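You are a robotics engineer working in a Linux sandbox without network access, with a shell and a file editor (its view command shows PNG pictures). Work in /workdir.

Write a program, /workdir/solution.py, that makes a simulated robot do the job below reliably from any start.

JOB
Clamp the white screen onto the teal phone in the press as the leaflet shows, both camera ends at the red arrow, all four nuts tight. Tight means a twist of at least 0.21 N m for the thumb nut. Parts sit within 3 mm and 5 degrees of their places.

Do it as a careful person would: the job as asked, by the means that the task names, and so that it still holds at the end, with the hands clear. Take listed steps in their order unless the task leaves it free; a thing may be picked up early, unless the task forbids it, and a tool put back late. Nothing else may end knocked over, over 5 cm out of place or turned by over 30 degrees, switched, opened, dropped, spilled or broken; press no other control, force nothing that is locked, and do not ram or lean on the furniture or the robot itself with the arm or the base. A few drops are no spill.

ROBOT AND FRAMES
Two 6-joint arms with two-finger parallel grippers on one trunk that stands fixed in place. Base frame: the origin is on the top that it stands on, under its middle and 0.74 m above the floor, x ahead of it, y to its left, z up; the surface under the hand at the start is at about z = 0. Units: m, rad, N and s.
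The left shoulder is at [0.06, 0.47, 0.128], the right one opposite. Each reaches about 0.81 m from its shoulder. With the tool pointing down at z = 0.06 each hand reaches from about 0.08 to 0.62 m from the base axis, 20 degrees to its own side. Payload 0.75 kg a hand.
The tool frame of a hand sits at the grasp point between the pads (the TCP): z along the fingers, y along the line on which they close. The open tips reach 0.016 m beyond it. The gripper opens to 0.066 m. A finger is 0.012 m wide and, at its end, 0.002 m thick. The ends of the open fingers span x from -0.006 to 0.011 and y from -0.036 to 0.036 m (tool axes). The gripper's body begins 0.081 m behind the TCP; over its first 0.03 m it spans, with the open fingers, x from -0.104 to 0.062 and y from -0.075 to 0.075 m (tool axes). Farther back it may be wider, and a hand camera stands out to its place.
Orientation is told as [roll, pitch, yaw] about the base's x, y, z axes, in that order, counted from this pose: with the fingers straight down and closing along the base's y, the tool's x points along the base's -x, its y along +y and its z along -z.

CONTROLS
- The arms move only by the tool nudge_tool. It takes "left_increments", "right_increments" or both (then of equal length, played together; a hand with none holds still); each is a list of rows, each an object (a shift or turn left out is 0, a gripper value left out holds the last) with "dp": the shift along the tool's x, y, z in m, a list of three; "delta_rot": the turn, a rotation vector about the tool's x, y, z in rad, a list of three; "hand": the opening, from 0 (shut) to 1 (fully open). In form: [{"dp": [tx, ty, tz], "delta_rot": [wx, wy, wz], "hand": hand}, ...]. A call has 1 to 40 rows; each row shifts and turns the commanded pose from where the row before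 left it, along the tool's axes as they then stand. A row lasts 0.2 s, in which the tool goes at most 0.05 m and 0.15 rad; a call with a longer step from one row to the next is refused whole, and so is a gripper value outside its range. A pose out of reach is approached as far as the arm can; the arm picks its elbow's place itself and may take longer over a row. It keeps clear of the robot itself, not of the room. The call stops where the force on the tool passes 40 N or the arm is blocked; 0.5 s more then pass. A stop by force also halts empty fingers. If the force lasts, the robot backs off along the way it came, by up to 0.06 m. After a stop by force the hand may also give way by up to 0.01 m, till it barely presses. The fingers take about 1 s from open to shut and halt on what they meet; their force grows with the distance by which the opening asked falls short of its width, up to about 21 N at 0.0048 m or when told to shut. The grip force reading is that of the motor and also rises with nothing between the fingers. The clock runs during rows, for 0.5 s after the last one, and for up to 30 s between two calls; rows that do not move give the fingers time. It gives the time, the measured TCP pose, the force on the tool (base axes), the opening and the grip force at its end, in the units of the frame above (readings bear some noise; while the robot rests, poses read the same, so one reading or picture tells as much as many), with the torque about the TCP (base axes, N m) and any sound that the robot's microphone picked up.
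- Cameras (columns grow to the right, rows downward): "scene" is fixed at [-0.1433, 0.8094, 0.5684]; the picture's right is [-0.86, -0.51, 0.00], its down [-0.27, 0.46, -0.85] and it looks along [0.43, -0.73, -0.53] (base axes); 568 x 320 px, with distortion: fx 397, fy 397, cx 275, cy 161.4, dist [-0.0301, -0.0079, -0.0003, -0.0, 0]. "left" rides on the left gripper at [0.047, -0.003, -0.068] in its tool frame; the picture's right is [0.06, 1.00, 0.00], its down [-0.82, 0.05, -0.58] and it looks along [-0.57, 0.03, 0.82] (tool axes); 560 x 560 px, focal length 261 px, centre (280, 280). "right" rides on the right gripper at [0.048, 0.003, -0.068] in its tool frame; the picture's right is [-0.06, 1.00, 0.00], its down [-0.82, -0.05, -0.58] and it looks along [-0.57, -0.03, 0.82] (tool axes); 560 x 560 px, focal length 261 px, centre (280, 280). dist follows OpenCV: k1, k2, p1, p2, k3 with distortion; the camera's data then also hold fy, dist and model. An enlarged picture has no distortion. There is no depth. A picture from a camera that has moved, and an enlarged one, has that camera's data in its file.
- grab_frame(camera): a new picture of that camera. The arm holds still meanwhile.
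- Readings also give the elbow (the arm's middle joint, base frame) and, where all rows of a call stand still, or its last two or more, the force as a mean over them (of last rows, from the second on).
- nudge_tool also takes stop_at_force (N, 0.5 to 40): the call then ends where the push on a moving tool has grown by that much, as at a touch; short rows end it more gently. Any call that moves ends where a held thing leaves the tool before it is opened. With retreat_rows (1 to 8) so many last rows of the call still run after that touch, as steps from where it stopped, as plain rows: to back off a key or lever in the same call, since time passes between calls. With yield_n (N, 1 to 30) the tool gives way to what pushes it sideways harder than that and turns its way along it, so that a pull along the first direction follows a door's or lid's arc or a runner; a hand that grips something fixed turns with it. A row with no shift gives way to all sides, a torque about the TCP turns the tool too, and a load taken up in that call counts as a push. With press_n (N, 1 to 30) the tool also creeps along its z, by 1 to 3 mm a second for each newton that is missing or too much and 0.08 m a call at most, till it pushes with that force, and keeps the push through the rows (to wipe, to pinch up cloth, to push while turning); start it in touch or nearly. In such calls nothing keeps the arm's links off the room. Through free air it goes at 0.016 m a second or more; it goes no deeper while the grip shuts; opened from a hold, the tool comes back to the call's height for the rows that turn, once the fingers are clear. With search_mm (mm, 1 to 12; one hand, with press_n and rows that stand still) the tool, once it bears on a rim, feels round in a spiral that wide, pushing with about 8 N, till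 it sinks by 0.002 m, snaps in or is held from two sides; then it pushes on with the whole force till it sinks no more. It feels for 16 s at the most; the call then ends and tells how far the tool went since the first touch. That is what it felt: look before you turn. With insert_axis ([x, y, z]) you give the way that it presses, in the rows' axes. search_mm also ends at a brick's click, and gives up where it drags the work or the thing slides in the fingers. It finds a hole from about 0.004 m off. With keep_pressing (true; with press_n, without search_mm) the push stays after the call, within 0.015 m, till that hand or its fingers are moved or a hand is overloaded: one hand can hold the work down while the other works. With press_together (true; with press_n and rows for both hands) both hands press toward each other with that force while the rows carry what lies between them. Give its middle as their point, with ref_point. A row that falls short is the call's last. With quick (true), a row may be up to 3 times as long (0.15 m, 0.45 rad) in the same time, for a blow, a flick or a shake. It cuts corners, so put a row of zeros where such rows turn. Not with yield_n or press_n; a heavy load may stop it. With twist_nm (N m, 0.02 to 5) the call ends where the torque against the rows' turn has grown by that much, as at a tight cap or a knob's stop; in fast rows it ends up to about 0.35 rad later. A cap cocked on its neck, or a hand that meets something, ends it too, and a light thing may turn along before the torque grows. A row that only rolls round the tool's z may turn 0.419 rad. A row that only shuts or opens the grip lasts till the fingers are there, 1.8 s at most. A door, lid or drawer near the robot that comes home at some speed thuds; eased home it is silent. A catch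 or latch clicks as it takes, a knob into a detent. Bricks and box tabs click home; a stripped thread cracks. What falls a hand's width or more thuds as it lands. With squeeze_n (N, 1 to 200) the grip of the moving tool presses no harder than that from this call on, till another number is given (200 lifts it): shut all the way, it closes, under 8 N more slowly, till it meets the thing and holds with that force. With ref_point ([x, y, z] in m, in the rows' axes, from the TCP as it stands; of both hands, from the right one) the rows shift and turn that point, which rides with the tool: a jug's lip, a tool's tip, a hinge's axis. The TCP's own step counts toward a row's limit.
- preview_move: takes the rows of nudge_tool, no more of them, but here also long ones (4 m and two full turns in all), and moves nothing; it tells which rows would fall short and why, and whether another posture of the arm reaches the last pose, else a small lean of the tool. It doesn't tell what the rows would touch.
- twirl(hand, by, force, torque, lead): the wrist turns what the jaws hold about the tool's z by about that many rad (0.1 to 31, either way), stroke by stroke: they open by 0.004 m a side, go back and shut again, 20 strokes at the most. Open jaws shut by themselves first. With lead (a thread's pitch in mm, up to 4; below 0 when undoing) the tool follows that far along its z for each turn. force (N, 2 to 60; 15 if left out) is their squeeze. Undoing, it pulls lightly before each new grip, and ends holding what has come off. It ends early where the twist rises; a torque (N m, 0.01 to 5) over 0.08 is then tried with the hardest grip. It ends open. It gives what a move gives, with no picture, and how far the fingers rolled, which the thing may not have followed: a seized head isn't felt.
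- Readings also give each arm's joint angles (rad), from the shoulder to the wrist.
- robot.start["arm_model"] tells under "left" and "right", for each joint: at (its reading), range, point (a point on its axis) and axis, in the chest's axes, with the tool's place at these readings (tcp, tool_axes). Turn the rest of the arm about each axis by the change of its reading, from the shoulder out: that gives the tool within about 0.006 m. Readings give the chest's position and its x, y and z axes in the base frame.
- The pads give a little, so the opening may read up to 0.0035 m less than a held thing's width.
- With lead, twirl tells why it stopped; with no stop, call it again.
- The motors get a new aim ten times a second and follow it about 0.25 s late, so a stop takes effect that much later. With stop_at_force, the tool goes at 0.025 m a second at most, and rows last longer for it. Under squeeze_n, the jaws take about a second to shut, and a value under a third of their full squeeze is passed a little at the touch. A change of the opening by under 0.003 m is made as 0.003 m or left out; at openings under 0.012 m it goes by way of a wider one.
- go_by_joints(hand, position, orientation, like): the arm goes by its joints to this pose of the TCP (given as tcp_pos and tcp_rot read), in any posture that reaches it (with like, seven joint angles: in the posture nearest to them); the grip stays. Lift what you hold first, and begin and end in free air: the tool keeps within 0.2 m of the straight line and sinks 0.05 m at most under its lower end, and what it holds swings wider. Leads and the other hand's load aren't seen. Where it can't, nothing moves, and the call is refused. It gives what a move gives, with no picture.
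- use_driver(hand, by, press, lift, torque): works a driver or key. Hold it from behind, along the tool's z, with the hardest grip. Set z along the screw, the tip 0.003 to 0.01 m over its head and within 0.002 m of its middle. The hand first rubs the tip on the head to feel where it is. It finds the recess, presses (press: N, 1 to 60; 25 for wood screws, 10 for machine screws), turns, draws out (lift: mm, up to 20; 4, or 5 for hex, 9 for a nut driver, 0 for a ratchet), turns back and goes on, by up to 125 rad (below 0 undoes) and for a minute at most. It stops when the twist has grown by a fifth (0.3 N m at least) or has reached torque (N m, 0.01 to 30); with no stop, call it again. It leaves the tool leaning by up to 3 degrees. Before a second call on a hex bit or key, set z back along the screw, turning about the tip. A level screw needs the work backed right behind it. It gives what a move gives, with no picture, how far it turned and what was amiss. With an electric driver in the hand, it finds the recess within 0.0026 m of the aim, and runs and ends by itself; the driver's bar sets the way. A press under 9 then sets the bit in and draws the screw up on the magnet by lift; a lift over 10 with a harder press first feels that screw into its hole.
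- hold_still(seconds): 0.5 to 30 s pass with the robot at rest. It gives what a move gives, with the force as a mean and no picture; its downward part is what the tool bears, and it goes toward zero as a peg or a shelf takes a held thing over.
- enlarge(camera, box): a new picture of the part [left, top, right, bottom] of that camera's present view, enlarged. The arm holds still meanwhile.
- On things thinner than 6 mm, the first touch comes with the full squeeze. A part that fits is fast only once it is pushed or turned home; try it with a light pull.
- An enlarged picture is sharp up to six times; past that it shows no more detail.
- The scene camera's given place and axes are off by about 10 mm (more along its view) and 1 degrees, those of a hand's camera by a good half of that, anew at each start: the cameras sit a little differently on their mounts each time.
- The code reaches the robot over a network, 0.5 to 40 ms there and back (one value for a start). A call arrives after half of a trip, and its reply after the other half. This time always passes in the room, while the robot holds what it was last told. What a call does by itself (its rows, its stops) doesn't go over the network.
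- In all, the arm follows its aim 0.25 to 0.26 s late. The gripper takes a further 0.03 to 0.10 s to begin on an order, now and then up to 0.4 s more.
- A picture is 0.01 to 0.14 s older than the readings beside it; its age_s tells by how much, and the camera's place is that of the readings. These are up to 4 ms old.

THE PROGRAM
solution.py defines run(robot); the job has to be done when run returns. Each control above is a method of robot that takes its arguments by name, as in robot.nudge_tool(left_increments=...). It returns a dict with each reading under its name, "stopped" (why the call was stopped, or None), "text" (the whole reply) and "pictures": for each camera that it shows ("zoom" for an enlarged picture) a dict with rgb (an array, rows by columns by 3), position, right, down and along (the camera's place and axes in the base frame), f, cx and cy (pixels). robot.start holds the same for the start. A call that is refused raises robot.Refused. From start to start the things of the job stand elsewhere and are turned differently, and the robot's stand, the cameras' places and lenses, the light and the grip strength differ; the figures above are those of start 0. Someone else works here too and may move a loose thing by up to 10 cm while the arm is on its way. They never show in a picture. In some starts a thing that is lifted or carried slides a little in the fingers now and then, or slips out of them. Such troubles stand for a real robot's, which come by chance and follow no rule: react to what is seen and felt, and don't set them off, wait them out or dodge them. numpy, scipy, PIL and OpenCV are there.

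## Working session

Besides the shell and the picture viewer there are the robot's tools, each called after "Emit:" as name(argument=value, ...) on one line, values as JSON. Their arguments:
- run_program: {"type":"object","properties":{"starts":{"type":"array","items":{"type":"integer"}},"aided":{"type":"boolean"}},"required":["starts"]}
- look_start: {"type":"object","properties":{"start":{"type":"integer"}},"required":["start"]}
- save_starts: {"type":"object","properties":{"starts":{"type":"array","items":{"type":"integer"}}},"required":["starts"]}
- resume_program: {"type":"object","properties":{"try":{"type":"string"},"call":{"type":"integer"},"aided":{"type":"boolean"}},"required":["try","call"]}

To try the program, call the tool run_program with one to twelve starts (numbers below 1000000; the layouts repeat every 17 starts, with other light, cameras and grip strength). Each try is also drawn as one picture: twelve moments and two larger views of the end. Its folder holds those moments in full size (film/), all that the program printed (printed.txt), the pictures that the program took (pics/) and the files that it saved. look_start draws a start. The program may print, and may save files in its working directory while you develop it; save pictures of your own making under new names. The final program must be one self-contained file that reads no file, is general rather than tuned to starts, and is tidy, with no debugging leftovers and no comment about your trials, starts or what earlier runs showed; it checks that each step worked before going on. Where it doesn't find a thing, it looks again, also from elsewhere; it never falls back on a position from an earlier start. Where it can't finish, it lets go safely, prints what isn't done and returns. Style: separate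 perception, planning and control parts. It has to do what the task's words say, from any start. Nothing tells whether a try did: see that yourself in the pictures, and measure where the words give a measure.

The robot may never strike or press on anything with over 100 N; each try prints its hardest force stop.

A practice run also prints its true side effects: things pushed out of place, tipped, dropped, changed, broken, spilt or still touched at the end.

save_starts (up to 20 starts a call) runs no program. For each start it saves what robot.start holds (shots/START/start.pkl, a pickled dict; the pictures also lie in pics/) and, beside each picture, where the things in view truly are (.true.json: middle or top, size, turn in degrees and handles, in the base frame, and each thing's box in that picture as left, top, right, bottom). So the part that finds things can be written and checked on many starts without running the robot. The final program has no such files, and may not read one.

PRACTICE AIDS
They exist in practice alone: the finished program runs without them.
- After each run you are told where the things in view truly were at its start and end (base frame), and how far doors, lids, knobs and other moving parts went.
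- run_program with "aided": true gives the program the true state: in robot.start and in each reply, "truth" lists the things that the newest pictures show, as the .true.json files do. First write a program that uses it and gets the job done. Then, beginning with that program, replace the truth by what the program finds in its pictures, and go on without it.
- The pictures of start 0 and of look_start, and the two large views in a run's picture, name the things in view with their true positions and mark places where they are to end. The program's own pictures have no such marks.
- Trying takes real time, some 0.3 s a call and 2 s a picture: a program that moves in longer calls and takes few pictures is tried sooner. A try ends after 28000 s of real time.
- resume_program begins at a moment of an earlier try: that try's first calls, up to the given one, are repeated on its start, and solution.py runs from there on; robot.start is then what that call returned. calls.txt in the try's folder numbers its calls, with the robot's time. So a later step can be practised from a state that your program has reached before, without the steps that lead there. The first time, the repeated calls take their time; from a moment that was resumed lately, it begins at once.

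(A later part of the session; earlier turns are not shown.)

View /workdir/tmp/a.png

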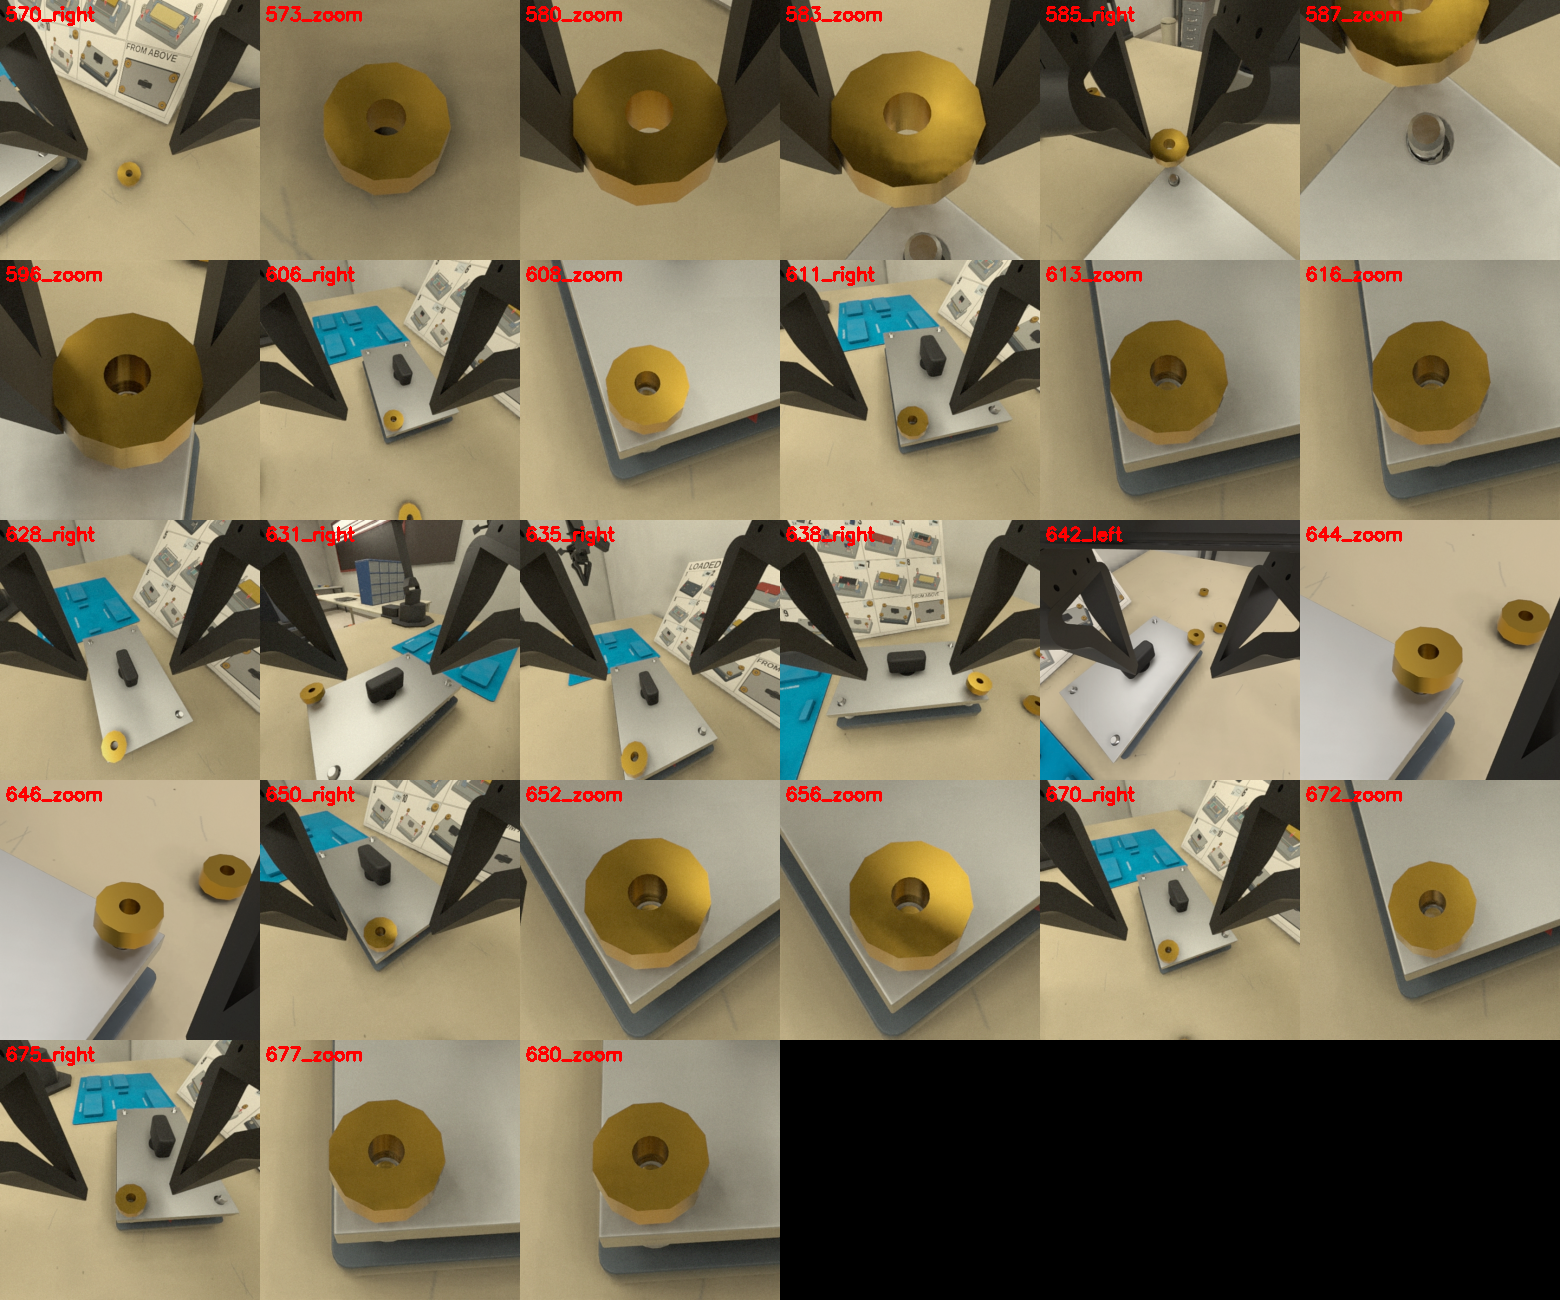

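```bash
cd /workdir; cat src/e_planning.py
```

```text
# ======================================================================================
# Planning
# ======================================================================================

WIDE_OPEN, NUT_OPEN, STUD_OPEN = 66.0, 40.0, 30.0
EASY_REACH, HARD_REACH = 562, 573
EASY_SHIFT, MOST_SHIFT, MOST_TURN = 41, 46, 0.38
TRAVEL_HEIGHT = 72.0
TILTS = np.radians([0, 6, -6, 12, -12, 18, -18, 24, -24, 30, -30])
STEEPEST_TILTS = np.radians([43, -37])
# Places on a flat part's edges that a fingertip can get at between the blocks.
OPEN_EDGES = np.r_[grid((-62, 62), (0,)), grid((-35, 35), (-29, 29))]


@dataclass
class Grip:
    """How a kind is held.

    `spots` are the places between the pads with the way the hand faces, `tips` the height of
    the fingertips over the thing's bottom, `spare` how much wider than the thing the fingers
    open, and `entry` how far over its seat it first meets what guides it in. `pushes` are the
    places on its top where a fingertip can push it home. The `weight` is in newtons.
    """
    width: float
    spots: list
    tips: float
    spare: float
    squeeze: float
    entry: float
    pushes: np.ndarray
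    weight: float = 0.0


def flat_grip(kind):
    walls = BASE_TOP - POCKET_DEPTH + BLOCK_HEIGHT
    pushes = ([(60, 0), (-60, 0), (0, 27), (0, -27)] if kind is BEZEL
              else grid((-42, 42), (-18, 18)))
    return Grip(58, [(0, 0, 0), (0, 0, np.pi)], -5.0, 8, 12, walls - seats_of(kind)[0][2, 3],
                at_height(pushes, kind.height))


GRIPS = {
    BLOCK: Grip(24, [(8, 0, 0), (8, 0, np.pi), (0, 8, np.pi / 2), (0, 8, -np.pi / 2)],
                11.0, 14, 200, POCKET_DEPTH, at_height([(9, 9), (9, -8), (-8, 9)], BLOCK_HEIGHT)),
    SLEEVE: Grip(17.9, [(0, 0, k * TURN / 12) for k in range(12)], 10.0, 16, 200,
                 STUD_TOP - BASE_TOP, at_height([(0, 0)], SLEEVE_HEIGHT)),
    NUT: Grip(27, [(0, 0, (k + 0.5) * TURN / 12) for k in range(12)], 3.5, 14, 200,
              STUD_TOP - NUT_SEAT, at_height([(0, 0)], NUT_HEIGHT)),
    PLATE: Grip(20.5, [(0, 0, 0), (0, 0, np.pi)], 18.5, 20, 200, STUD_TOP - PLATE_SEAT,
                at_height(grid((-62, 62), (-42, 42)), PLATE_THICKNESS), 6.0),
    **{kind: flat_grip(kind) for kind in FLATS},
}


def grasps(kind, tilt, ahead=PAD_CENTRE):
    """The tool's poses in a thing's frame that hold it with this tilt, `ahead` of the axis."""
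    grip = GRIPS[kind]
    contact = (ahead, 0, FINGER_TIP - min(kind.height - grip.tips, 14) / 2)
    for x, y, facing in grip.spots:
        axes = tool_axes(facing, tilt)
        height = grip.tips - tips_of(pose(rotation=axes))
        yield pose((*((x, y) - (axes @ contact)[:2]), height), axes)


def tipped_grasps(part, tilt):
    """The tool's poses in a tipped part's frame that hold it deep and level."""
    kind, place = part.kind, part.place
    if abs(place[2, 2]) < 0.66:
        facings = np.arctan2(place[1, 2], place[0, 2]) + np.arange(4) * TURN / 4
    else:
        facings = [yaw_of(place) + facing for _, _, facing in GRIPS[kind].spots]
    heart = transform(place, HEAD_MIDDLE if kind is NUT else kind.middle)
    contact = (PAD_CENTRE, 0, FINGER_TIP - (8.5 if kind is BLOCK else 4))
    for facing in facings:
        axes = tool_axes(facing, tilt)
        tool = pose(heart - axes @ contact, axes)
        yield inv(place) @ raised(tool, max(0, kind.bottom(place) + 2 - tips_of(tool)))


def breadth(kind, hold):
    """How wide a thing is between the fingers when it has this pose in the tool's frame."""
    return np.ptp(transform(hold, kind.shape.corners)[:, 1]) if kind in SMALL else GRIPS[kind].width


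def tips_of(tool, gap=0.0):
    """The height of the lowest fingertip's corner."""
    return min(transform(tool, finger_corners(gap, side))[:, 2].min() for side in (1, -1))


def rise_over(kind, place):
    """How far over a pose a thing travels; the higher, the more its weight makes the arm sag."""
    return max(TRAVEL_HEIGHT + 2.5 * GRIPS[kind].weight - kind.bottom(place), 25)


def footed(kind, place, grasp):
    """The tool's pose on a thing, raised so that the fingertips clear what the thing lies on."""
    tool, grip = place @ grasp, GRIPS[kind]
    return raised(tool, max(0, kind.bottom(place) + 2 - tips_of(tool, grip.width + grip.spare)))


def turns_of(kind, place):
    """All poses in which a thing looks as it does at `place`."""
    count = round(TURN / kind.period) if kind.period else 12
    return [place @ level_pose(0, 0, 0, k * TURN / count) for k in range(count)]


def dragged(press, stud, way):
    """Where the press slides when one of its studs is drawn a short way over the table."""
    arm, friction_radius = press[:2, :2] @ stud[:2], 95.0
    turn = (arm[0] * way[1] - arm[1] * way[0]) / (friction_radius ** 2 + arm @ arm)
    shift = way - turn * np.array([-arm[1], arm[0]])
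    return level_pose(*press[:2, 3] + shift, 0, yaw_of(press) + turn)


@contextmanager
def supposing(part, place):
    """Lets the plans made meanwhile take a part to lie at this pose."""
    before, part.place = part.place, place
    yield
    part.place = before


def box_points(x0, x1, half_y, z0, z1):
    return np.array(list(itertools.product(np.linspace(x0, x1, 4), np.linspace(-half_y, half_y, 5),
                                           np.linspace(z0, z1, 3))))


def finger_points():
    """Points all over the hull of one shut finger."""
    sections = finger_corners(0, 1).reshape(3, 4, 3)[:, [0, 1, 3, 2]]
    points = []
    for back in (0, 3, 6, 10, 14, 19, 24, 30, 38, 48, 60, 75):
        share = np.interp(back, (0, 38, 75), (0, 1, 2))
        k = min(int(share), 1)
        ring = sections[k] + (share - k) * (sections[k + 1] - sections[k])
        for start, end in zip(ring, np.roll(ring, 1, 0)):
            points += list(np.linspace(start, end, int(norm(end - start) / 6) + 2)[:-1])
    return np.array(points)


FINGER_POINTS = finger_points()
BODY_POINTS = np.vstack([box_points(-35, 35, 75, -130, -81), box_points(-104, -30, 30, -111, -81),
                         box_points(-130, -30, 30, -165, -105), box_points(30, 62, 24, -111, -58),
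                         box_points(-40, 40, 40, -230, -130)])
BODY_MARGIN = 8.0


@dataclass
class Transfer:
    """One arm takes a part with `grasp`, the tool's pose in the part, to the pose `goal`.

    With `seat` given, that is the goal in the press's frame; otherwise it lies on the table.
    """
    cost: float
    side: str
    part: Part
    grasp: np.ndarray
    goal: np.ndarray
    seat: np.ndarray = None


class Planner:
    """Chooses arms, grasps and ways that are within reach and clear of everything known."""

    def __init__(self, world):
        self.world, self.calibration = world, world.calibration
        self.failures = []

    def clearance(self, tool, gap, without=(), carried=None):
        """The least distance of the hand, and of what it carries, from the things around."""
        finger = FINGER_POINTS + (0, gap / 2, 0)
        points = [finger, finger * (1, -1, 1), BODY_POINTS]
        margins = [np.zeros(2 * len(finger)), np.full(len(BODY_POINTS), BODY_MARGIN)]
        if carried:
            points.append(transform(carried.hold, carried.kind.outline))
            margins.append(np.zeros(len(carried.kind.outline)))
        points, margins = transform(tool, np.vstack(points)), np.concatenate(margins)
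        least = 30.0
        for kind, place in self.world.things(without):
            local = transform(inv(place), points)
            near = ((norm(local[:, :2], axis=1) < kind.radius + 30)
                    & (local[:, 2] < kind.height + 30))
            if near.any() and kind is not MAT:
                least = min(least, (kind.shape.distance(local[near]) - margins[near]).min())
        return least

    def strain(self, side, tool):
        """How awkward a pose is for an arm; infinite when it cannot be had."""
        q = self.calibration.joints(side, tool)
        if q is None or (q < Linkage.LOW + 0.1).any() or (q > Linkage.HIGH - 0.1).any():
            return np.inf
        bend = q[2] - Linkage.ELBOW_BEND
        if bend < 0.25 or q[4] < 0.3:
            return np.inf
        return 14 * max(0, 0.9 - bend) ** 2 + 0.04 * q[5] ** 2 + max(0, abs(q[5]) - 2.5)

    def descent_cost(self, side, tool, rise, gap, without):
        """The cost of coming straight down to a pose from `rise` above it."""
        cost = max(self.strain(side, raised(tool, height)) for height in (0, rise))
        if cost == np.inf:
            return cost
        room = self.clearance(tool, gap, without)
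        if room < 1.0 or self.clearance(raised(tool, rise), WIDE_OPEN, without) < 1.0:
            return np.inf
        body, steep = transform(tool, BODY_POINTS), abs(tool[2, 1]) > 0.36
        if body[:, 2].min() < BODY_MARGIN or tips_of(tool, gap) < (8 if steep else -2):
            return np.inf
        from_stand = STAND.shape.distance(body).min()
        repeats = sum(norm(to_twist(inv(tool) @ failed) * (1, 1, 1, 100, 100, 100)) < 15
                      for other, failed in self.failures if other == side)
        crowding = 0.25 * max(0, 4.5 - room) ** 2 + max(0, 35 - from_stand) ** 2 / 80
        return cost + crowding + 1.5 * repeats

    def off_the_stack(self, part, tool):
        """A pose for taking a part, raised so that no flat part under it is pinched as well."""
        kind = part.kind
        if kind not in FLATS or not overlaps(kind, part.place, self.calibration.press()):
            return tool
        lowest = min(seats_of(kind)[0][2, 3] + 3, part.place[2, 3] + kind.height - 2)
        return raised(tool, max(lowest - tips_of(tool), 0))

    def fingertips_at(self, point, without):
        """The arm and tool pose that best set the shut fingertips on a point, or None."""
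        options = []
        for side, tilt, k in itertools.product(SHOULDERS, TILTS, range(8)):
            axes = tool_axes(k * TURN / 8, tilt)
            tool = pose(point - axes @ (PAD_CENTRE, 0, FINGER_TIP), axes)
            cost = self.descent_cost(side, tool, 45, 0, without) + 10 * tilt ** 2
            options.append((cost, side, tool))
        cost, side, tool = min(options, key=lambda option: option[0])
        return (side, tool) if cost < np.inf else None

    def pressing(self, part, offset):
        """How to push down a part that has this pose in its seat's frame, where it stands highest.

        Returns the arm, the tool's pose and the way to go from there, or None.
        """
        kind, grip = part.kind, GRIPS[part.kind]
        spots = transform(offset, grip.pushes)
        proud = (spots - grip.pushes)[:, 2]
        if not over_seat(kind, offset) or kind is PLATE and proud.min() > grip.entry - 4:
            return None
        point = transform(self.world.place_of(part), spots[proud.argmax()])
        choice = self.fingertips_at(point, [part])
        depth = proud.max() + (10 if kind is PLATE else 6)
        return choice and (choice[0], raised(choice[1], 5), np.array([0, 0, -5 - depth]))

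    def squaring(self, part, offset):
        """Likewise, how to push a flat part back in line at the edge that stands out most."""
        seat, spots = self.world.place_of(part), at_height(OPEN_EDGES, part.kind.height)
        outward = np.trunc(spots / (62, 29, np.inf))
        overhangs = ((transform(offset, spots) - spots) * outward).sum(1)
        k = overhangs.argmax()
        if part.kind not in FLATS or not 1.6 < overhangs[k] < 10 or abs(yaw_of(offset)) > 0.15:
            return None
        edge, out = transform(seat @ offset, spots[k]), seat[:3, :3] @ outward[k]
        choice = self.fingertips_at(edge + 11 * out - (0, 0, 6), [part])
        if choice is None:
            return None
        fingers = transform(choice[1], np.r_[FINGER_POINTS, FINGER_POINTS * (1, -1, 1)]) - edge
        return *choice, -out * ((fingers[fingers[:, 2] < 0.5] @ out).min() + overhangs[k])

    def transfer(self, parts, goals, tilts=TILTS):
        """The best way to bring any of these parts to any of these poses, or None."""
        kind = parts[0].kind
        grip, best, known = GRIPS[kind], None, {}
        ahead = 1.2 if kind is NUT else PAD_CENTRE

        def cost_at(side, place, grasp, gap, without):
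            tool = footed(kind, place, grasp)
            key = side, (tool.round(2) + 0.0).tobytes()
            if key not in known:
                known[key] = self.descent_cost(side, tool, rise_over(kind, place), gap, without)
            return known[key] * (1 + grip.weight / 4)

        offsets = (0, 14, -14, 28, -28) if kind in FLATS and parts[0].fallen() else (0,)
        for offset, tilt in itertools.product(offsets, tilts):
            leaning = 6 * tilt ** 2 + abs(offset) / 10
            if best and best.cost < leaning:
                continue
            for side, grasp in itertools.product(SHOULDERS, grasps(kind, tilt, ahead)):
                grasp = shifted(grasp, (offset, 0, 0))
                take, part = min(((cost_at(side, p.place, grasp, grip.width + grip.spare, [p]), p)
                                  for p in parts), key=lambda entry: entry[0])
                if take == np.inf:
                    continue
                for goal in (turn for goal in goals for turn in turns_of(kind, goal)):
                    cost = leaning + take + cost_at(side, goal, grasp, grip.width + 6, [part])
                    if cost < (best.cost if best else np.inf):
                        best = Transfer(cost, side, part, grasp, goal)
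        return best

    def fitting(self, parts, seats):
        """The next transfer toward a seat, or None; what has fallen goes first."""
        for part in parts:
            if part.fallen():
                plan = self.righting(part) if part.tipped() else self.seating([part], seats)
                if plan:
                    return plan
        parts = [part for part in parts if not part.fallen()]
        return self.seating(parts, seats) if parts else None

    def seating(self, parts, seats):
        """A transfer straight to a seat, or to a handier place on the table; or None."""
        press = self.calibration.press()
        goals = [press @ seat for seat in seats]
        tilts = TILTS[:1] if parts[0].kind is NUT else TILTS
        direct = self.transfer(parts, goals, tilts)
        if direct is None or direct.cost > 1.6:
            inner_first = sorted(parts, key=lambda part: abs(part.place[1, 3]))
            moves = (self.hand_over(part, goals, tilts) for part in inner_first)
            by_table = next(filter(None, moves), None)
            if by_table and (direct is None or by_table.cost + 1.5 < direct.cost):
                return by_table
        if direct:
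            direct.seat = inv(press) @ direct.goal
        return direct

    def tippings(self, part, tilts):
        """Transfers, best first, that take a tipped part with the first tilt of a pair and set it
        down with the second, which turns it toward upright if the two differ."""
        kind, place, options = part.kind, part.place, []
        spots = {side: np.vstack([self.free_spots(part, (x, share * shoulder[1]), 45)[:1]
                                  for x, share in ((200, 0.1), (220, 0.4), (260, 0.8), (320, 0.7))])
                 for side, shoulder in SHOULDERS.items()}
        for side, (first, last) in itertools.product(SHOULDERS, tilts):
            for grasp in tipped_grasps(part, first):
                turned, width = tool_axes(0, last) @ grasp[:3, :3].T, breadth(kind, inv(grasp))
                take = self.descent_cost(side, place @ grasp, rise_over(kind, place),
                                         width + GRIPS[kind].spare, [part])
                if take == np.inf or first != last and turned[2, 2] < min(place[2, 2] + 0.6, 0.9):
                    continue
                for spot, k in itertools.product(spots[side], range(6)):
                    goal = kind.set_at(np.r_[spot, 0], rot_z(k * TURN / 6) @ turned)
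                    put = self.descent_cost(side, goal @ grasp, rise_over(kind, goal), width + 7,
                                            [part])
                    inward = 1 - goal[:2, 2] @ unit(spot - SHOULDERS[side][:2])
                    if put < np.inf:
                        cost = take + put + inward + abs(first)
                        options.append(Transfer(cost, side, part, grasp, goal))
        return sorted(options, key=lambda option: option.cost)

    def righting(self, part):
        """A transfer that turns a tipped part a quarter toward upright, or else one to a place
        where that can be done; or None."""
        steep = STEEPEST_TILTS, STEEPEST_TILTS[::-1]
        direct = next(iter(self.tippings(part, steep)), None)
        if direct is None or direct.cost > 5:
            for move in self.tippings(part, [(tilt, tilt) for tilt in TILTS])[:90:3]:
                with supposing(part, part.kind.set_at(part.kind.foot(move.goal),
                                                      at_rest(part.kind, move.goal[:3, :3]))):
                    if not part.tipped() or any(way.cost < 4 for way in self.tippings(part, steep)):
                        return move
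        return direct

    def slide(self, part, seats):
        """How the shut fingertips, pressed on a part that no arm can take, slide it to where one
        can. Returns the arm, the tool's pose and the way to go, or None."""
        kind, foot = part.kind, part.kind.foot(part.place)
        resting = kind.set_at(foot, at_rest(kind, part.place[:3, :3]))
        spots = (at_height([foot[:2]], kind.top(part.place)) if part.tipped()
                 else transform(part.place, GRIPS[kind].pushes))

        def rooms(place, way=0):
            return self.world.room_at(transform(place, kind.outline) + way, [part])

        def awkwardness(way):
            reach = min(norm((foot + way - shoulder)[:2]) for shoulder in SHOULDERS.values())
            return 0.3 * max(reach - 500, 0) - rooms(resting, way).clip(max=40).mean()

        needed = min(rooms(part.place).min(), 0.5) - 1.5
        for length in (20, 35, 50, 70, 100):
            ways = [way for way in at_height(circle(length, 24), 0)
                    if rooms(resting, way).min() > -2
                    and all(rooms(part.place, share * way).min() > needed
                            for share in np.arange(1, 0, -5 / length))]
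            for way in sorted(ways, key=awkwardness)[:3]:
                with supposing(part, shifted(resting, way)):
                    plan = self.fitting([part], seats)
                low_and_ahead = spots[np.argmax(spots @ (unit(way) - (0, 0, 4)))]
                choice = plan and plan.cost < 6 and self.fingertips_at(low_and_ahead, [part])
                if choice and self.descent_cost(choice[0], shifted(choice[1], way), 45, 0,
                                                [part]) < np.inf:
                    return *choice, way
        return None

    def turning(self, side, place):
        """The tool's pose on a nut with the last joint at zero, and the range in which that joint
        can turn there; None if this arm cannot work the nut."""
        tool = levelled(place) @ next(grasps(NUT, 0, 0))
        q = self.calibration.joints(side, tool)
        if q is None:
            return None
        tool = tool @ level_pose(0, 0, 0, -q[5])
        if self.strain(side, raised(tool, rise_over(NUT, place))) == np.inf:
            return None
        angles, without = np.linspace(-2.62, 2.62, 21), [BASE, *self.world.parts]
        free = [self.clearance(tool @ level_pose(0, 0, 0, angle), NUT_OPEN, without) > 2
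                for angle in angles]
        runs = [list(run) for clear, run in itertools.groupby(range(21), free.__getitem__) if clear]
        longest = max(runs, key=len, default=[])
        return (tool, angles[longest[0]], angles[longest[-1]]) if len(longest) > 6 else None

    def turner(self, place):
        """The arm that works a nut at this pose best, or None."""
        able = [side for side in SHOULDERS if self.turning(side, place)]
        return min(able, key=lambda side: norm(place[:2, 3] - SHOULDERS[side][:2]), default=None)

    def stretch(self, press, home):
        """How far the arms have to reach for the farthest stud of the press at this pose, with
        tolls where that is hard and where the press is shifted or turned far from `home`."""
        studs, away = transform(press, at_height(STUD * CORNERS, 0)), inv(home) @ press
        reach = np.min([norm((studs - self.calibration.shoulder(side))[:, :2], axis=1)
                        for side in SHOULDERS], axis=0).max()
        shift, turn = norm(away[:2, 3]), abs(yaw_of(away))
        beyond = reach - HARD_REACH, shift - EASY_SHIFT, shift - MOST_SHIFT, turn - MOST_TURN
        return reach + np.maximum(beyond, 0) @ (2, 1.5, 20, 2000)

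    def room_round_press(self, press):
        """How far the press at this pose would be from the other things."""
        outlines = np.vstack([transform(inv(press) @ place, kind.outline)
                              for kind, place in self.world.things([BASE])])
        return BASE.shape.distance(outlines * (1, 1, 0)).min()

    def stud_grasp(self, places, stud):
        """The arm and the grasp in the press's frame that hold a stud at these poses, or None.

        It is best drawn by the face of a pad, and across the arm rather than along it.
        """
        options = []
        for side, tilt, k in itertools.product(SHOULDERS, TILTS[::2] * -1, range(12)):
            axes = tool_axes(k * TURN / 12, tilt)
            grasp = pose(stud - axes @ (PAD_CENTRE, 0, FINGER_TIP - 7), axes)
            cost = sum(self.descent_cost(side, place @ grasp, 45, STUD_OPEN, [BASE])
                       for place in places)
            first, last = places[0] @ grasp, places[-1] @ grasp
            way, outward = (last - first)[:3, 3], (first[:3, 3] - SHOULDERS[side]) / 450
            cost += (abs(way @ first[:3, 0]) + abs(way @ outward) * norm(outward) ** 3) / norm(way)
            options.append((cost + 6 * tilt ** 2, side, grasp))
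        cost, side, grasp = min(options, key=lambda option: option[0])
        return (side, grasp) if cost < 12 else None

    def drag(self, home):
        """How to drag the bare press by a stud so that all its studs come within easy reach.

        Returns the arm, its grasp and the poses that the press passes through, or None if
        nothing is to be gained.
        """
        press, options = self.calibration.press(), []
        present = self.stretch(press, home)
        if present < EASY_REACH:
            return None
        for corner, way in itertools.product(CORNERS, circle(4, 48)):
            stud, places = np.r_[STUD * corner, BASE_TOP + 14], [press]
            for _ in range(20):
                places = [*places, dragged(places[-1], stud, way)]
                cost = max(self.stretch(places[-1], home), EASY_REACH - 16) + 0.3 * len(places)
                if cost < present - 2:
                    options.append((cost, stud, places))
        needed = min(15, self.room_round_press(press) - 2)
        for _, stud, places in sorted(options, key=lambda option: option[0]):
            if all(self.room_round_press(place) > needed for place in places[::-3]):
                choice = self.stud_grasp((press, places[-1]), stud)
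                if choice:
                    return *choice, places
        return None

    def free_spots(self, part, near, room=22):
        """Places on the table with this much room all round a part, nearest first."""
        spots = grid(range(120, 500, 20), range(-420, 421, 20))
        spots = spots[np.argsort(norm(spots - near, axis=1))]
        points = at_height(spots, 1)
        rooms = np.min([
            kind.shape.distance(transform(inv(raised(place, -kind.bottom(place))), points))
            for kind, place in self.world.things([part])], axis=0)
        return spots[rooms > part.kind.radius + room]

    def resting_place(self, side, part, tool):
        """Where an arm can set down the part it holds: where it lay before, or in a free place."""
        kind = part.kind
        rotation = at_rest(kind, (tool @ part.hold)[:3, :3])
        spots = self.free_spots(part, 0.7 * tool[:2, 3] + 0.3 * np.array(SHOULDERS[side][:2]))
        goals = [kind.set_at(np.r_[spot, 0], rotation) for spot in spots[:60:3]]
        if not part.fallen():
            goals.insert(0, levelled(part.place, kind.rest))
        for goal in goals:
            if self.descent_cost(side, footed(kind, goal, inv(part.hold)), rise_over(kind, goal),
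                                 breadth(kind, part.hold) + 7, ()) < 3:
                return goal
        return None

    def hand_over(self, part, goals, tilts):
        """A transfer to a spot on the table from which an arm reaches a goal well."""
        yaws, best = np.arange(4) * TURN / 8 if part.kind not in (NUT, SLEEVE) else (0,), None
        for near in ((200, 0), (200, -70), (200, 70), (300, -260), (300, 260)):
            for spot, yaw in itertools.product(self.free_spots(part, near)[:1], yaws):
                first = self.transfer([part], [level_pose(*spot, 0, yaw)])
                if first is None or best and first.cost > best.cost:
                    continue
                with supposing(part, first.goal):
                    second = self.transfer([part], goals, tilts)
                if second and (best is None or first.cost + second.cost < best.cost):
                    first.cost += second.cost
                    best = first
            if best and best.cost < 0.6:
                break
        return best

    def route(self, side, start, end, gap):
        """Joint angles along a clear way from one posture to another, or None."""
        linkage = self.calibration.linkages[side]

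        def leg(a, b):
            heights = [linkage.forward(q)[2, 3] for q in (a, b)]
            travel = max(abs(b - a).max() / 0.09, abs(b - a)[0] / 0.06, 1)
            path = []
            for share in np.linspace(0, 1, int(np.ceil(travel)) + 1)[1:]:
                q = a + share * (b - a)
                tool = linkage.forward(q)
                sag = np.interp(share, (0, 1), heights) - tool[2, 3]
                level = linkage.inverse(raised(tool, sag)) if sag > 0 else None
                path.append(q if level is None else level)
            return path

        def lifted(q, height):
            tool = linkage.forward(q)
            inward = np.r_[linkage.shoulder[:2] - tool[:2, 3], 0] / 600
            for pull in range(0, 200, 20):
                higher = linkage.inverse(shifted(raised(tool, height), pull * inward))
                if higher is not None and higher[2] > 0.55:
                    return higher
            return q

        def room(q):
            return self.clearance(self.calibration.tool(side, q), gap, (), self.world.carried())

        needed = min(8.0, room(start) - 1, room(end) - 1)
        turn = np.clip((start[0] + end[0]) / 2, -1, 1)
        drawn_in = pose(linkage.shoulder + rot_z(turn) @ (260, 0, 90), tool_axes(turn))
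        inner = linkage.inverse(drawn_in)
        for stops in ([], *([lifted(start, h), lifted(end, h)] for h in (35, 90)),
                      [lifted(start, 50), inner, lifted(end, 50)]):
            stops = [start, *stops, end]
            path = [q for a, b in zip(stops, stops[1:]) for q in leg(a, b)]
            if all(room(q) >= needed for q in path):
                return path
        return None

    def viewpoint(self, side, target, distance, swing=0.0, tilt=0.0):
        """Joint angles at which the camera sees a point below its fingertips, or None.

        The hand faces away from its shoulder, but for `swing`.
        """
        away = np.subtract(target, SHOULDERS[side])
        eye = self.calibration.mount(side)[:3, 3]
        for more, ahead in itertools.product((0, 0.2, 0.4), (0.22, 0.4)):
            axes = tool_axes(np.arctan2(away[1], away[0]) + swing, tilt + more)
            sight_line = distance * np.array([-np.sin(ahead), 0, np.cos(ahead)])
            tool = pose(target - axes @ (eye + sight_line), axes)
            if self.strain(side, tool) < np.inf and self.clearance(tool, WIDE_OPEN) > 15:
                return self.calibration.joints(side, tool)
        return None

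    def outlook(self, side, bearing, radius, height, tilt):
        """Joint angles with the tool at a bearing toward the other arm, in degrees like `tilt`."""
        turn = np.radians(bearing if side == "right" else -bearing)
        spot = (*SHOULDERS[side][:2], height) + rot_z(turn) @ (radius, 0, 0)
        tool = pose(spot, tool_axes(turn, np.radians(tilt)))
        return self.calibration.linkages[side].inverse(tool)
```

```bash
cd /workdir; sed -n 370,410p src/d_world.py; ./build.sh
```

```text
def over_seat(kind, offset):
    """Whether a thing with this pose in its seat's frame is in the seat or straight over it."""
    return norm(offset[:2, 3]) < 2.8 and not (kind.period and abs(yaw_of(offset)) > 0.08)


def ways_to_lie(kind, place):
    """Yields poses that a fallen thing may have about a place, in sets with their covariance."""
    if kind in SMALL:
        for attitude, lean in itertools.product(attitudes(kind), (0.02, 0.15)):
            span = TURN if abs(attitude[2, 2]) < 0.9 else kind.period or 0.1
            yield ([kind.set_at(kind.foot(place), rot_z(yaw) @ attitude)
                    for yaw in np.arange(0, span, TURN / 12)], spread(3.5, 2, lean, 0.2))
    else:
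        leans = (0.35, 0), (-0.35, 0), (0.7, 0), (-0.7, 0), (0, 0.3), (0, -0.3)
        leaning = [levelled(place) @ from_twist((0, 0, 0, *lean, 0)) for lean in leans]
        for start in (place, *leaning):
            yield lookalikes(kind, start), spread(8, 8, 0.15, 0.1)


def settled(kind, place):
    """A pose made to rest on a level surface, unless it clearly leans."""
    rotation = at_rest(kind, place[:3, :3])
    if norm(rotation[2] - place[2, :3]) > (0.05 if kind not in SMALL else 0.1):
        return place
    return pose(transform(place, kind.middle) - rotation @ kind.middle, rotation)


def lookalikes(kind, place):
    """A pose, and those turns of it that differ only in detail."""
    count = {BLOCK: 4, PHONE: 2, SCREEN: 2}.get(kind, 1)
    return [place @ level_pose(0, 0, 0, k * TURN / count) for k in range(count)]


def nearest_turn(kind, place, like):
    """Of the poses in which a thing looks as at `place`, the one turned most like `like`."""
    if kind is SLEEVE and place[:3, 2] @ like[:3, 2] < 0:
        place = place @ pose((0, 0, SLEEVE_HEIGHT), rot_y(np.pi))
    turn = wrap(yaw_of(inv(place) @ like))
    return place @ level_pose(0, 0, 0, turn - wrap(turn, kind.period) if kind.period else turn)
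built
```

Emit:
run_program(starts=[202,203,220,237,217,254], aided=false)

```text
start 202: the program ran to its end; ended at 1583 s after 1211 calls; force stops 0; side effects: none; picture: runs/056_start202/film.png
truly, at the start (base frame, m): press base middle [0.321, 0.048, 0.028], turned 80.0 degrees; silicone pad middle [0.231, 0.273, 0.013], turned -93.0 degrees; teal phone body middle [0.24, 0.423, 0.014], turned -93.0 degrees; screen bezel middle [0.319, 0.268, 0.012], turned -93.0 degrees; white touch screen middle [0.328, 0.418, 0.012], turned -93.0 degrees; yellow cushion middle [0.407, 0.263, 0.014], turned -93.0 degrees; corner block middle [0.079, 0.123, 0.012], turned -52.0 degrees; spacer sleeve middle [0.212, -0.064, 0.011], turned -147.0 degrees; corner block middle [0.29, -0.322, 0.012], turned -51.0 degrees; spacer sleeve middle [0.122, -0.129, 0.011], turned 124.0 degrees; corner block middle [0.119, 0.031, 0.012], turned 94.0 degrees; spacer sleeve middle [0.212, 0.093, 0.011], turned 37.0 degrees; corner block middle [0.113, -0.059, 0.012], turned 122.0 degrees; spacer sleeve middle [0.291, -0.199, 0.011], turned -46.0 degrees; pressure plate middle [0.452, -0.282, 0.02], turned 60.0 degrees; thumb nut middle [0.39, -0.121, 0.008], turned 60.0 degrees
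truly, at the end (base frame, m): press base middle [0.321, 0.048, 0.028], turned 80.0 degrees; spacer sleeve middle [0.291, 0.14, 0.029], turned 72.0 degrees; pressure plate middle [0.322, 0.049, 0.059], turned 80.0 degrees; thumb nut middle [0.261, -0.029, 0.057], turned 97.0 degrees; thumb nut middle [0.291, 0.141, 0.057], turned 112.0 degrees; thumb nut middle [0.351, -0.045, 0.057], turned 107.0 degrees; thumb nut middle [0.381, 0.124, 0.057], turned -15.0 degrees; phone parts rest middle [0.319, 0.343, 0.006], turned -93.0 degrees

start 203: the program ran to its end; ended at 1576 s after 1198 calls; force stops 0; side effects: none; picture: runs/056_start203/film.png
truly, at the start (base frame, m): press base middle [0.398, 0.0, 0.028], turned -2.0 degrees; silicone pad middle [0.252, 0.345, 0.013], turned -98.0 degrees; teal phone body middle [0.273, 0.494, 0.014], turned -98.0 degrees; screen bezel middle [0.339, 0.333, 0.012], turned -98.0 degrees; white touch screen middle [0.36, 0.481, 0.012], turned -98.0 degrees; yellow cushion middle [0.426, 0.32, 0.014], turned -98.0 degrees; corner block middle [0.336, 0.103, 0.012], turned -42.0 degrees; spacer sleeve middle [0.132, -0.268, 0.011], turned 81.0 degrees; corner block middle [0.337, -0.227, 0.012], turned 103.0 degrees; spacer sleeve middle [0.219, 0.207, 0.011], turned 8.0 degrees; corner block middle [0.274, 0.156, 0.012], turned 2.0 degrees; spacer sleeve middle [0.335, -0.144, 0.011], turned 178.0 degrees; corner block middle [0.169, 0.025, 0.012], turned -87.0 degrees; spacer sleeve middle [0.107, -0.126, 0.011], turned -142.0 degrees; pressure plate middle [0.441, -0.249, 0.02], turned -87.0 degrees; thumb nut middle [0.187, 0.088, 0.008], turned 163.0 degrees
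truly, at the end (base frame, m): press base middle [0.357, -0.009, 0.028], turned 6.0 degrees; spacer sleeve middle [0.449, -0.046, 0.029], turned 28.0 degrees; pressure plate middle [0.357, -0.009, 0.059], turned -174.0 degrees; thumb nut middle [0.267, 0.027, 0.057], turned 170.0 degrees; thumb nut middle [0.277, -0.065, 0.057], turned 95.0 degrees; thumb nut middle [0.448, -0.046, 0.057], turned -101.0 degrees; thumb nut middle [0.438, 0.046, 0.057], turned -107.0 degrees; phone parts rest middle [0.345, 0.408, 0.006], turned -98.0 degrees

start 220: the program ran to its end; ended at 2043 s after 1513 calls; force stops 0; side effects: none; picture: runs/056_start220/film.png
truly, at the start (base frame, m): press base middle [0.398, 0.0, 0.028], turned -2.0 degrees; silicone pad middle [0.252, 0.345, 0.013], turned -98.0 degrees; teal phone body middle [0.273, 0.494, 0.014], turned -98.0 degrees; screen bezel middle [0.339, 0.333, 0.012], turned -98.0 degrees; white touch screen middle [0.36, 0.481, 0.012], turned -98.0 degrees; yellow cushion middle [0.426, 0.32, 0.014], turned -98.0 degrees; corner block middle [0.336, 0.103, 0.012], turned -42.0 degrees; spacer sleeve middle [0.132, -0.268, 0.011], turned 81.0 degrees; corner block middle [0.337, -0.228, 0.012], turned 103.0 degrees; spacer sleeve middle [0.219, 0.207, 0.011], turned 8.0 degrees; corner block middle [0.274, 0.156, 0.012], turned 2.0 degrees; spacer sleeve middle [0.335, -0.145, 0.011], turned 178.0 degrees; corner block middle [0.169, 0.025, 0.012], turned -87.0 degrees; spacer sleeve middle [0.107, -0.126, 0.011], turned -142.0 degrees; pressure plate middle [0.441, -0.25, 0.02], turned -87.0 degrees; thumb nut middle [0.187, 0.088, 0.008], turned 163.0 degrees
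truly, at the end (base frame, m): press base middle [0.358, -0.004, 0.028], turned 5.0 degrees; pressure plate middle [0.358, -0.003, 0.059], turned -175.0 degrees; thumb nut middle [0.268, 0.034, 0.057], turned 174.0 degrees; thumb nut middle [0.277, -0.057, 0.057], turned 98.0 degrees; thumb nut middle [0.448, -0.041, 0.057], turned -119.0 degrees; thumb nut middle [0.44, 0.05, 0.057], turned -99.0 degrees; phone parts rest middle [0.346, 0.407, 0.006], turned -98.0 degrees
Trying again: stopped in row 8 (left hand): the held thing left the tool; the commanded pose is now the measured one.
Trying again: the nut has slipped from the fingers.

start 237: the program ran to its end; ended at 1771 s after 1350 calls; force stops 0; side effects: none; picture: runs/056_start237/film.png
truly, at the start (base frame, m): press base middle [0.398, 0.0, 0.028], turned -2.0 degrees; silicone pad middle [0.252, 0.345, 0.013], turned -98.0 degrees; teal phone body middle [0.273, 0.494, 0.014], turned -98.0 degrees; screen bezel middle [0.339, 0.333, 0.012], turned -98.0 degrees; white touch screen middle [0.36, 0.481, 0.012], turned -98.0 degrees; yellow cushion middle [0.426, 0.32, 0.014], turned -98.0 degrees; corner block middle [0.336, 0.103, 0.012], turned -42.0 degrees; spacer sleeve middle [0.132, -0.268, 0.011], turned 81.0 degrees; corner block middle [0.337, -0.228, 0.012], turned 103.0 degrees; spacer sleeve middle [0.219, 0.207, 0.011], turned 8.0 degrees; corner block middle [0.274, 0.156, 0.012], turned 2.0 degrees; spacer sleeve middle [0.335, -0.145, 0.011], turned 178.0 degrees; corner block middle [0.169, 0.025, 0.012], turned -87.0 degrees; spacer sleeve middle [0.107, -0.126, 0.011], turned -142.0 degrees; pressure plate middle [0.441, -0.25, 0.02], turned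 -87.0 degrees; thumb nut middle [0.187, 0.088, 0.008], turned 163.0 degrees
truly, at the end (base frame, m): press base middle [0.358, -0.011, 0.028], turned 8.0 degrees; spacer sleeve middle [0.279, -0.069, 0.029], turned 177.0 degrees; pressure plate middle [0.358, -0.011, 0.059], turned -172.0 degrees; thumb nut middle [0.267, 0.023, 0.057], turned 178.0 degrees; thumb nut middle [0.279, -0.068, 0.057], turned 77.0 degrees; thumb nut middle [0.45, -0.045, 0.057], turned -117.0 degrees; thumb nut middle [0.437, 0.046, 0.057], turned -154.0 degrees; phone parts rest middle [0.346, 0.407, 0.006], turned -98.0 degrees

start 217: the program ran to its end; ended at 1947 s after 1453 calls; force stops 0; side effects: none; picture: runs/056_start217/film.png
truly, at the start (base frame, m): press base middle [0.443, -0.035, 0.028], turned 95.0 degrees; silicone pad middle [0.23, 0.192, 0.013], turned -87.0 degrees; teal phone body middle [0.222, 0.342, 0.014], turned -87.0 degrees; screen bezel middle [0.318, 0.197, 0.012], turned -87.0 degrees; white touch screen middle [0.31, 0.347, 0.012], turned -87.0 degrees; yellow cushion middle [0.406, 0.202, 0.014], turned -87.0 degrees; corner block middle [0.296, 0.014, 0.012], turned -141.0 degrees; spacer sleeve middle [0.08, -0.332, 0.011], turned -27.0 degrees; corner block middle [0.221, 0.075, 0.012], turned -87.0 degrees; spacer sleeve middle [0.117, -0.248, 0.011], turned 74.0 degrees; corner block middle [0.236, -0.205, 0.012], turned -82.0 degrees; spacer sleeve middle [0.175, -0.118, 0.011], turned 139.0 degrees; corner block middle [0.26, -0.097, 0.012], turned -41.0 degrees; spacer sleeve middle [0.277, -0.15, 0.011], turned 1.0 degrees; pressure plate middle [0.448, -0.282, 0.02], turned -92.0 degrees; thumb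 nut middle [0.331, -0.117, 0.008], turned -94.0 degrees
truly, at the end (base frame, m): press base middle [0.407, -0.014, 0.028], turned 99.0 degrees; spacer sleeve middle [0.438, 0.078, 0.029], turned -153.0 degrees; spacer sleeve middle [0.348, 0.064, 0.029], turned 76.0 degrees; pressure plate middle [0.406, -0.015, 0.059], turned 99.0 degrees; thumb nut middle [0.348, 0.064, 0.057], turned -24.0 degrees; thumb nut middle [0.375, -0.106, 0.057], turned -57.0 degrees; thumb nut middle [0.438, 0.079, 0.057], turned 31.0 degrees; thumb nut middle [0.466, -0.091, 0.057], turned 25.0 degrees; phone parts rest middle [0.31, 0.272, 0.006], turned -87.0 degrees
Trying again: the press is not where it was.
Trying again: stopped in row 8 (right hand): the held thing left the tool; the commanded pose is now the measured one.
Trying again: stopped in row 7 (left hand): the held thing left the tool; the commanded pose is now the measured one.
Trying again: stopped in row 6 (left hand): the held thing left the tool; the commanded pose is now the measured one.
Trying again: the nut sits askew in the fingers.
Trying again: stopped in row 8 (left hand): the held thing left the tool; the commanded pose is now the measured one.

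start 254: the program ran to its end; ended at 1687 s after 1286 calls; force stops 0; side effects: none; picture: runs/056_start254/film.png
truly, at the start (base frame, m): press base middle [0.398, 0.0, 0.028], turned -2.0 degrees; silicone pad middle [0.252, 0.345, 0.013], turned -98.0 degrees; teal phone body middle [0.273, 0.494, 0.014], turned -98.0 degrees; screen bezel middle [0.339, 0.333, 0.012], turned -98.0 degrees; white touch screen middle [0.36, 0.481, 0.012], turned -98.0 degrees; yellow cushion middle [0.426, 0.32, 0.014], turned -98.0 degrees; corner block middle [0.336, 0.103, 0.012], turned -42.0 degrees; spacer sleeve middle [0.132, -0.268, 0.011], turned 81.0 degrees; corner block middle [0.337, -0.227, 0.012], turned 103.0 degrees; spacer sleeve middle [0.219, 0.207, 0.011], turned 8.0 degrees; corner block middle [0.274, 0.156, 0.012], turned 2.0 degrees; spacer sleeve middle [0.335, -0.144, 0.011], turned 178.0 degrees; corner block middle [0.169, 0.025, 0.012], turned -87.0 degrees; spacer sleeve middle [0.107, -0.126, 0.011], turned -142.0 degrees; pressure plate middle [0.441, -0.249, 0.02], turned -87.0 degrees; thumb nut middle [0.187, 0.088, 0.008], turned 163.0 degrees
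truly, at the end (base frame, m): press base middle [0.359, -0.008, 0.028], turned 6.0 degrees; spacer sleeve middle [0.278, -0.063, 0.029], turned 88.0 degrees; pressure plate middle [0.359, -0.007, 0.059], turned -174.0 degrees; thumb nut middle [0.268, 0.029, 0.057], turned 170.0 degrees; thumb nut middle [0.449, -0.044, 0.057], turned 83.0 degrees; thumb nut middle [0.278, -0.063, 0.057], turned -133.0 degrees; thumb nut middle [0.439, 0.047, 0.057], turned -104.0 degrees; phone parts rest middle [0.345, 0.408, 0.006], turned -98.0 degrees
```

```bash
cd /workdir; grep -h "started" runs/03[89]_*/out.txt runs/040_*/out.txt runs/049_*/out.txt runs/056_*/out.txt | sed 's/.*started \[//; s/\].*//' | awk '{printf "%s ", $3}' | tr ' ' '\n' | sort -n | tr '\n' ' '; echo; grep "stretch\|arrived.*bend 0.[0-4]" runs/056_*/out.txt | cut -c1-200
```

```text
                                                                           5.22 5.27 5.39 5.4 5.41 5.45 5.48 5.53 5.56 5.58 5.58 5.61 5.62 5.63 5.63 5.65 5.65 5.67 5.68 5.69 5.71 5.75 5.75 5.76 5.77 5.77 5.78 5.8 5.82 5.83 5.86 5.9 5.91 5.92 5.94 5.94 6.03 6.03 6.06 6.06 12.01 
runs/056_start202/out.txt:[69 121s] stretch 516.07 [0. 0. 0. 0. 0. 0.] None
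runs/056_start203/out.txt:[63 106s] stretch 681.08 [0. 0. 0. 0. 0. 0.] ('left', 13)
runs/056_start203/out.txt:[86 148s] stretch 574.88 [-39.94  -8.64   0.     0.     0.     8.68] None
runs/056_start217/out.txt:[57 91s] stretch 638.34 [0. 0. 0. 0. 0. 0.] ('left', 9)
runs/056_start217/out.txt:[76 129s] stretch 567.27 [-17.2   10.04   0.     0.     0.     9.17] ('right', 7)
runs/056_start217/out.txt:[106 166s] stretch 554.99 [-35.62  21.57   0.     0.     0.     4.85] None
runs/056_start220/out.txt:[63 107s] stretch 680.95 [0. 0. 0. 0. 0. 0.] ('left', 13)
runs/056_start220/out.txt:[86 149s] stretch 586.92 [-37.08  -8.66   0.     0.     0.     7.41] ('right', 2)
runs/056_start220/out.txt:[110 182s] stretch 576.49 [-36.58  -6.88   0.     0.     0.     8.98] ('left', 2)
runs/056_start220/out.txt:[135 216s] stretch 581.34 [-37.38  -5.63   0.     0.     0.     9.78] ('right', 3)
runs/056_start237/out.txt:[63 107s] stretch 681.87 [0. 0. 0. 0. 0. 0.] ('left', 13)
runs/056_start237/out.txt:[86 148s] stretch 582.36 [-37.71  -7.78   0.     0.     0.     7.87] ('right', 2)
runs/056_start237/out.txt:[103 173s] stretch 578.87 [-36.9   -6.89   0.     0.     0.     8.52] ('left', 2)
runs/056_start237/out.txt:[122 202s] stretch 574.84 [-38.19  -8.34   0.     0.     0.     9.34] ('left', 2)
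runs/056_start254/out.txt:[63 108s] stretch 680.81 [0. 0. 0. 0. 0. 0.] ('left', 13)
runs/056_start254/out.txt:[86 150s] stretch 587.28 [-38.09  -9.24   0.     0.     0.     7.18] ('right', 3)
runs/056_start254/out.txt:[105 180s] stretch 579.93 [-37.22  -5.17   0.     0.     0.     9.45] ('right', 2)
runs/056_start254/out.txt:[117 197s] stretch 573.18 [-38.83  -6.38   0.     0.     0.     9.26] None
```

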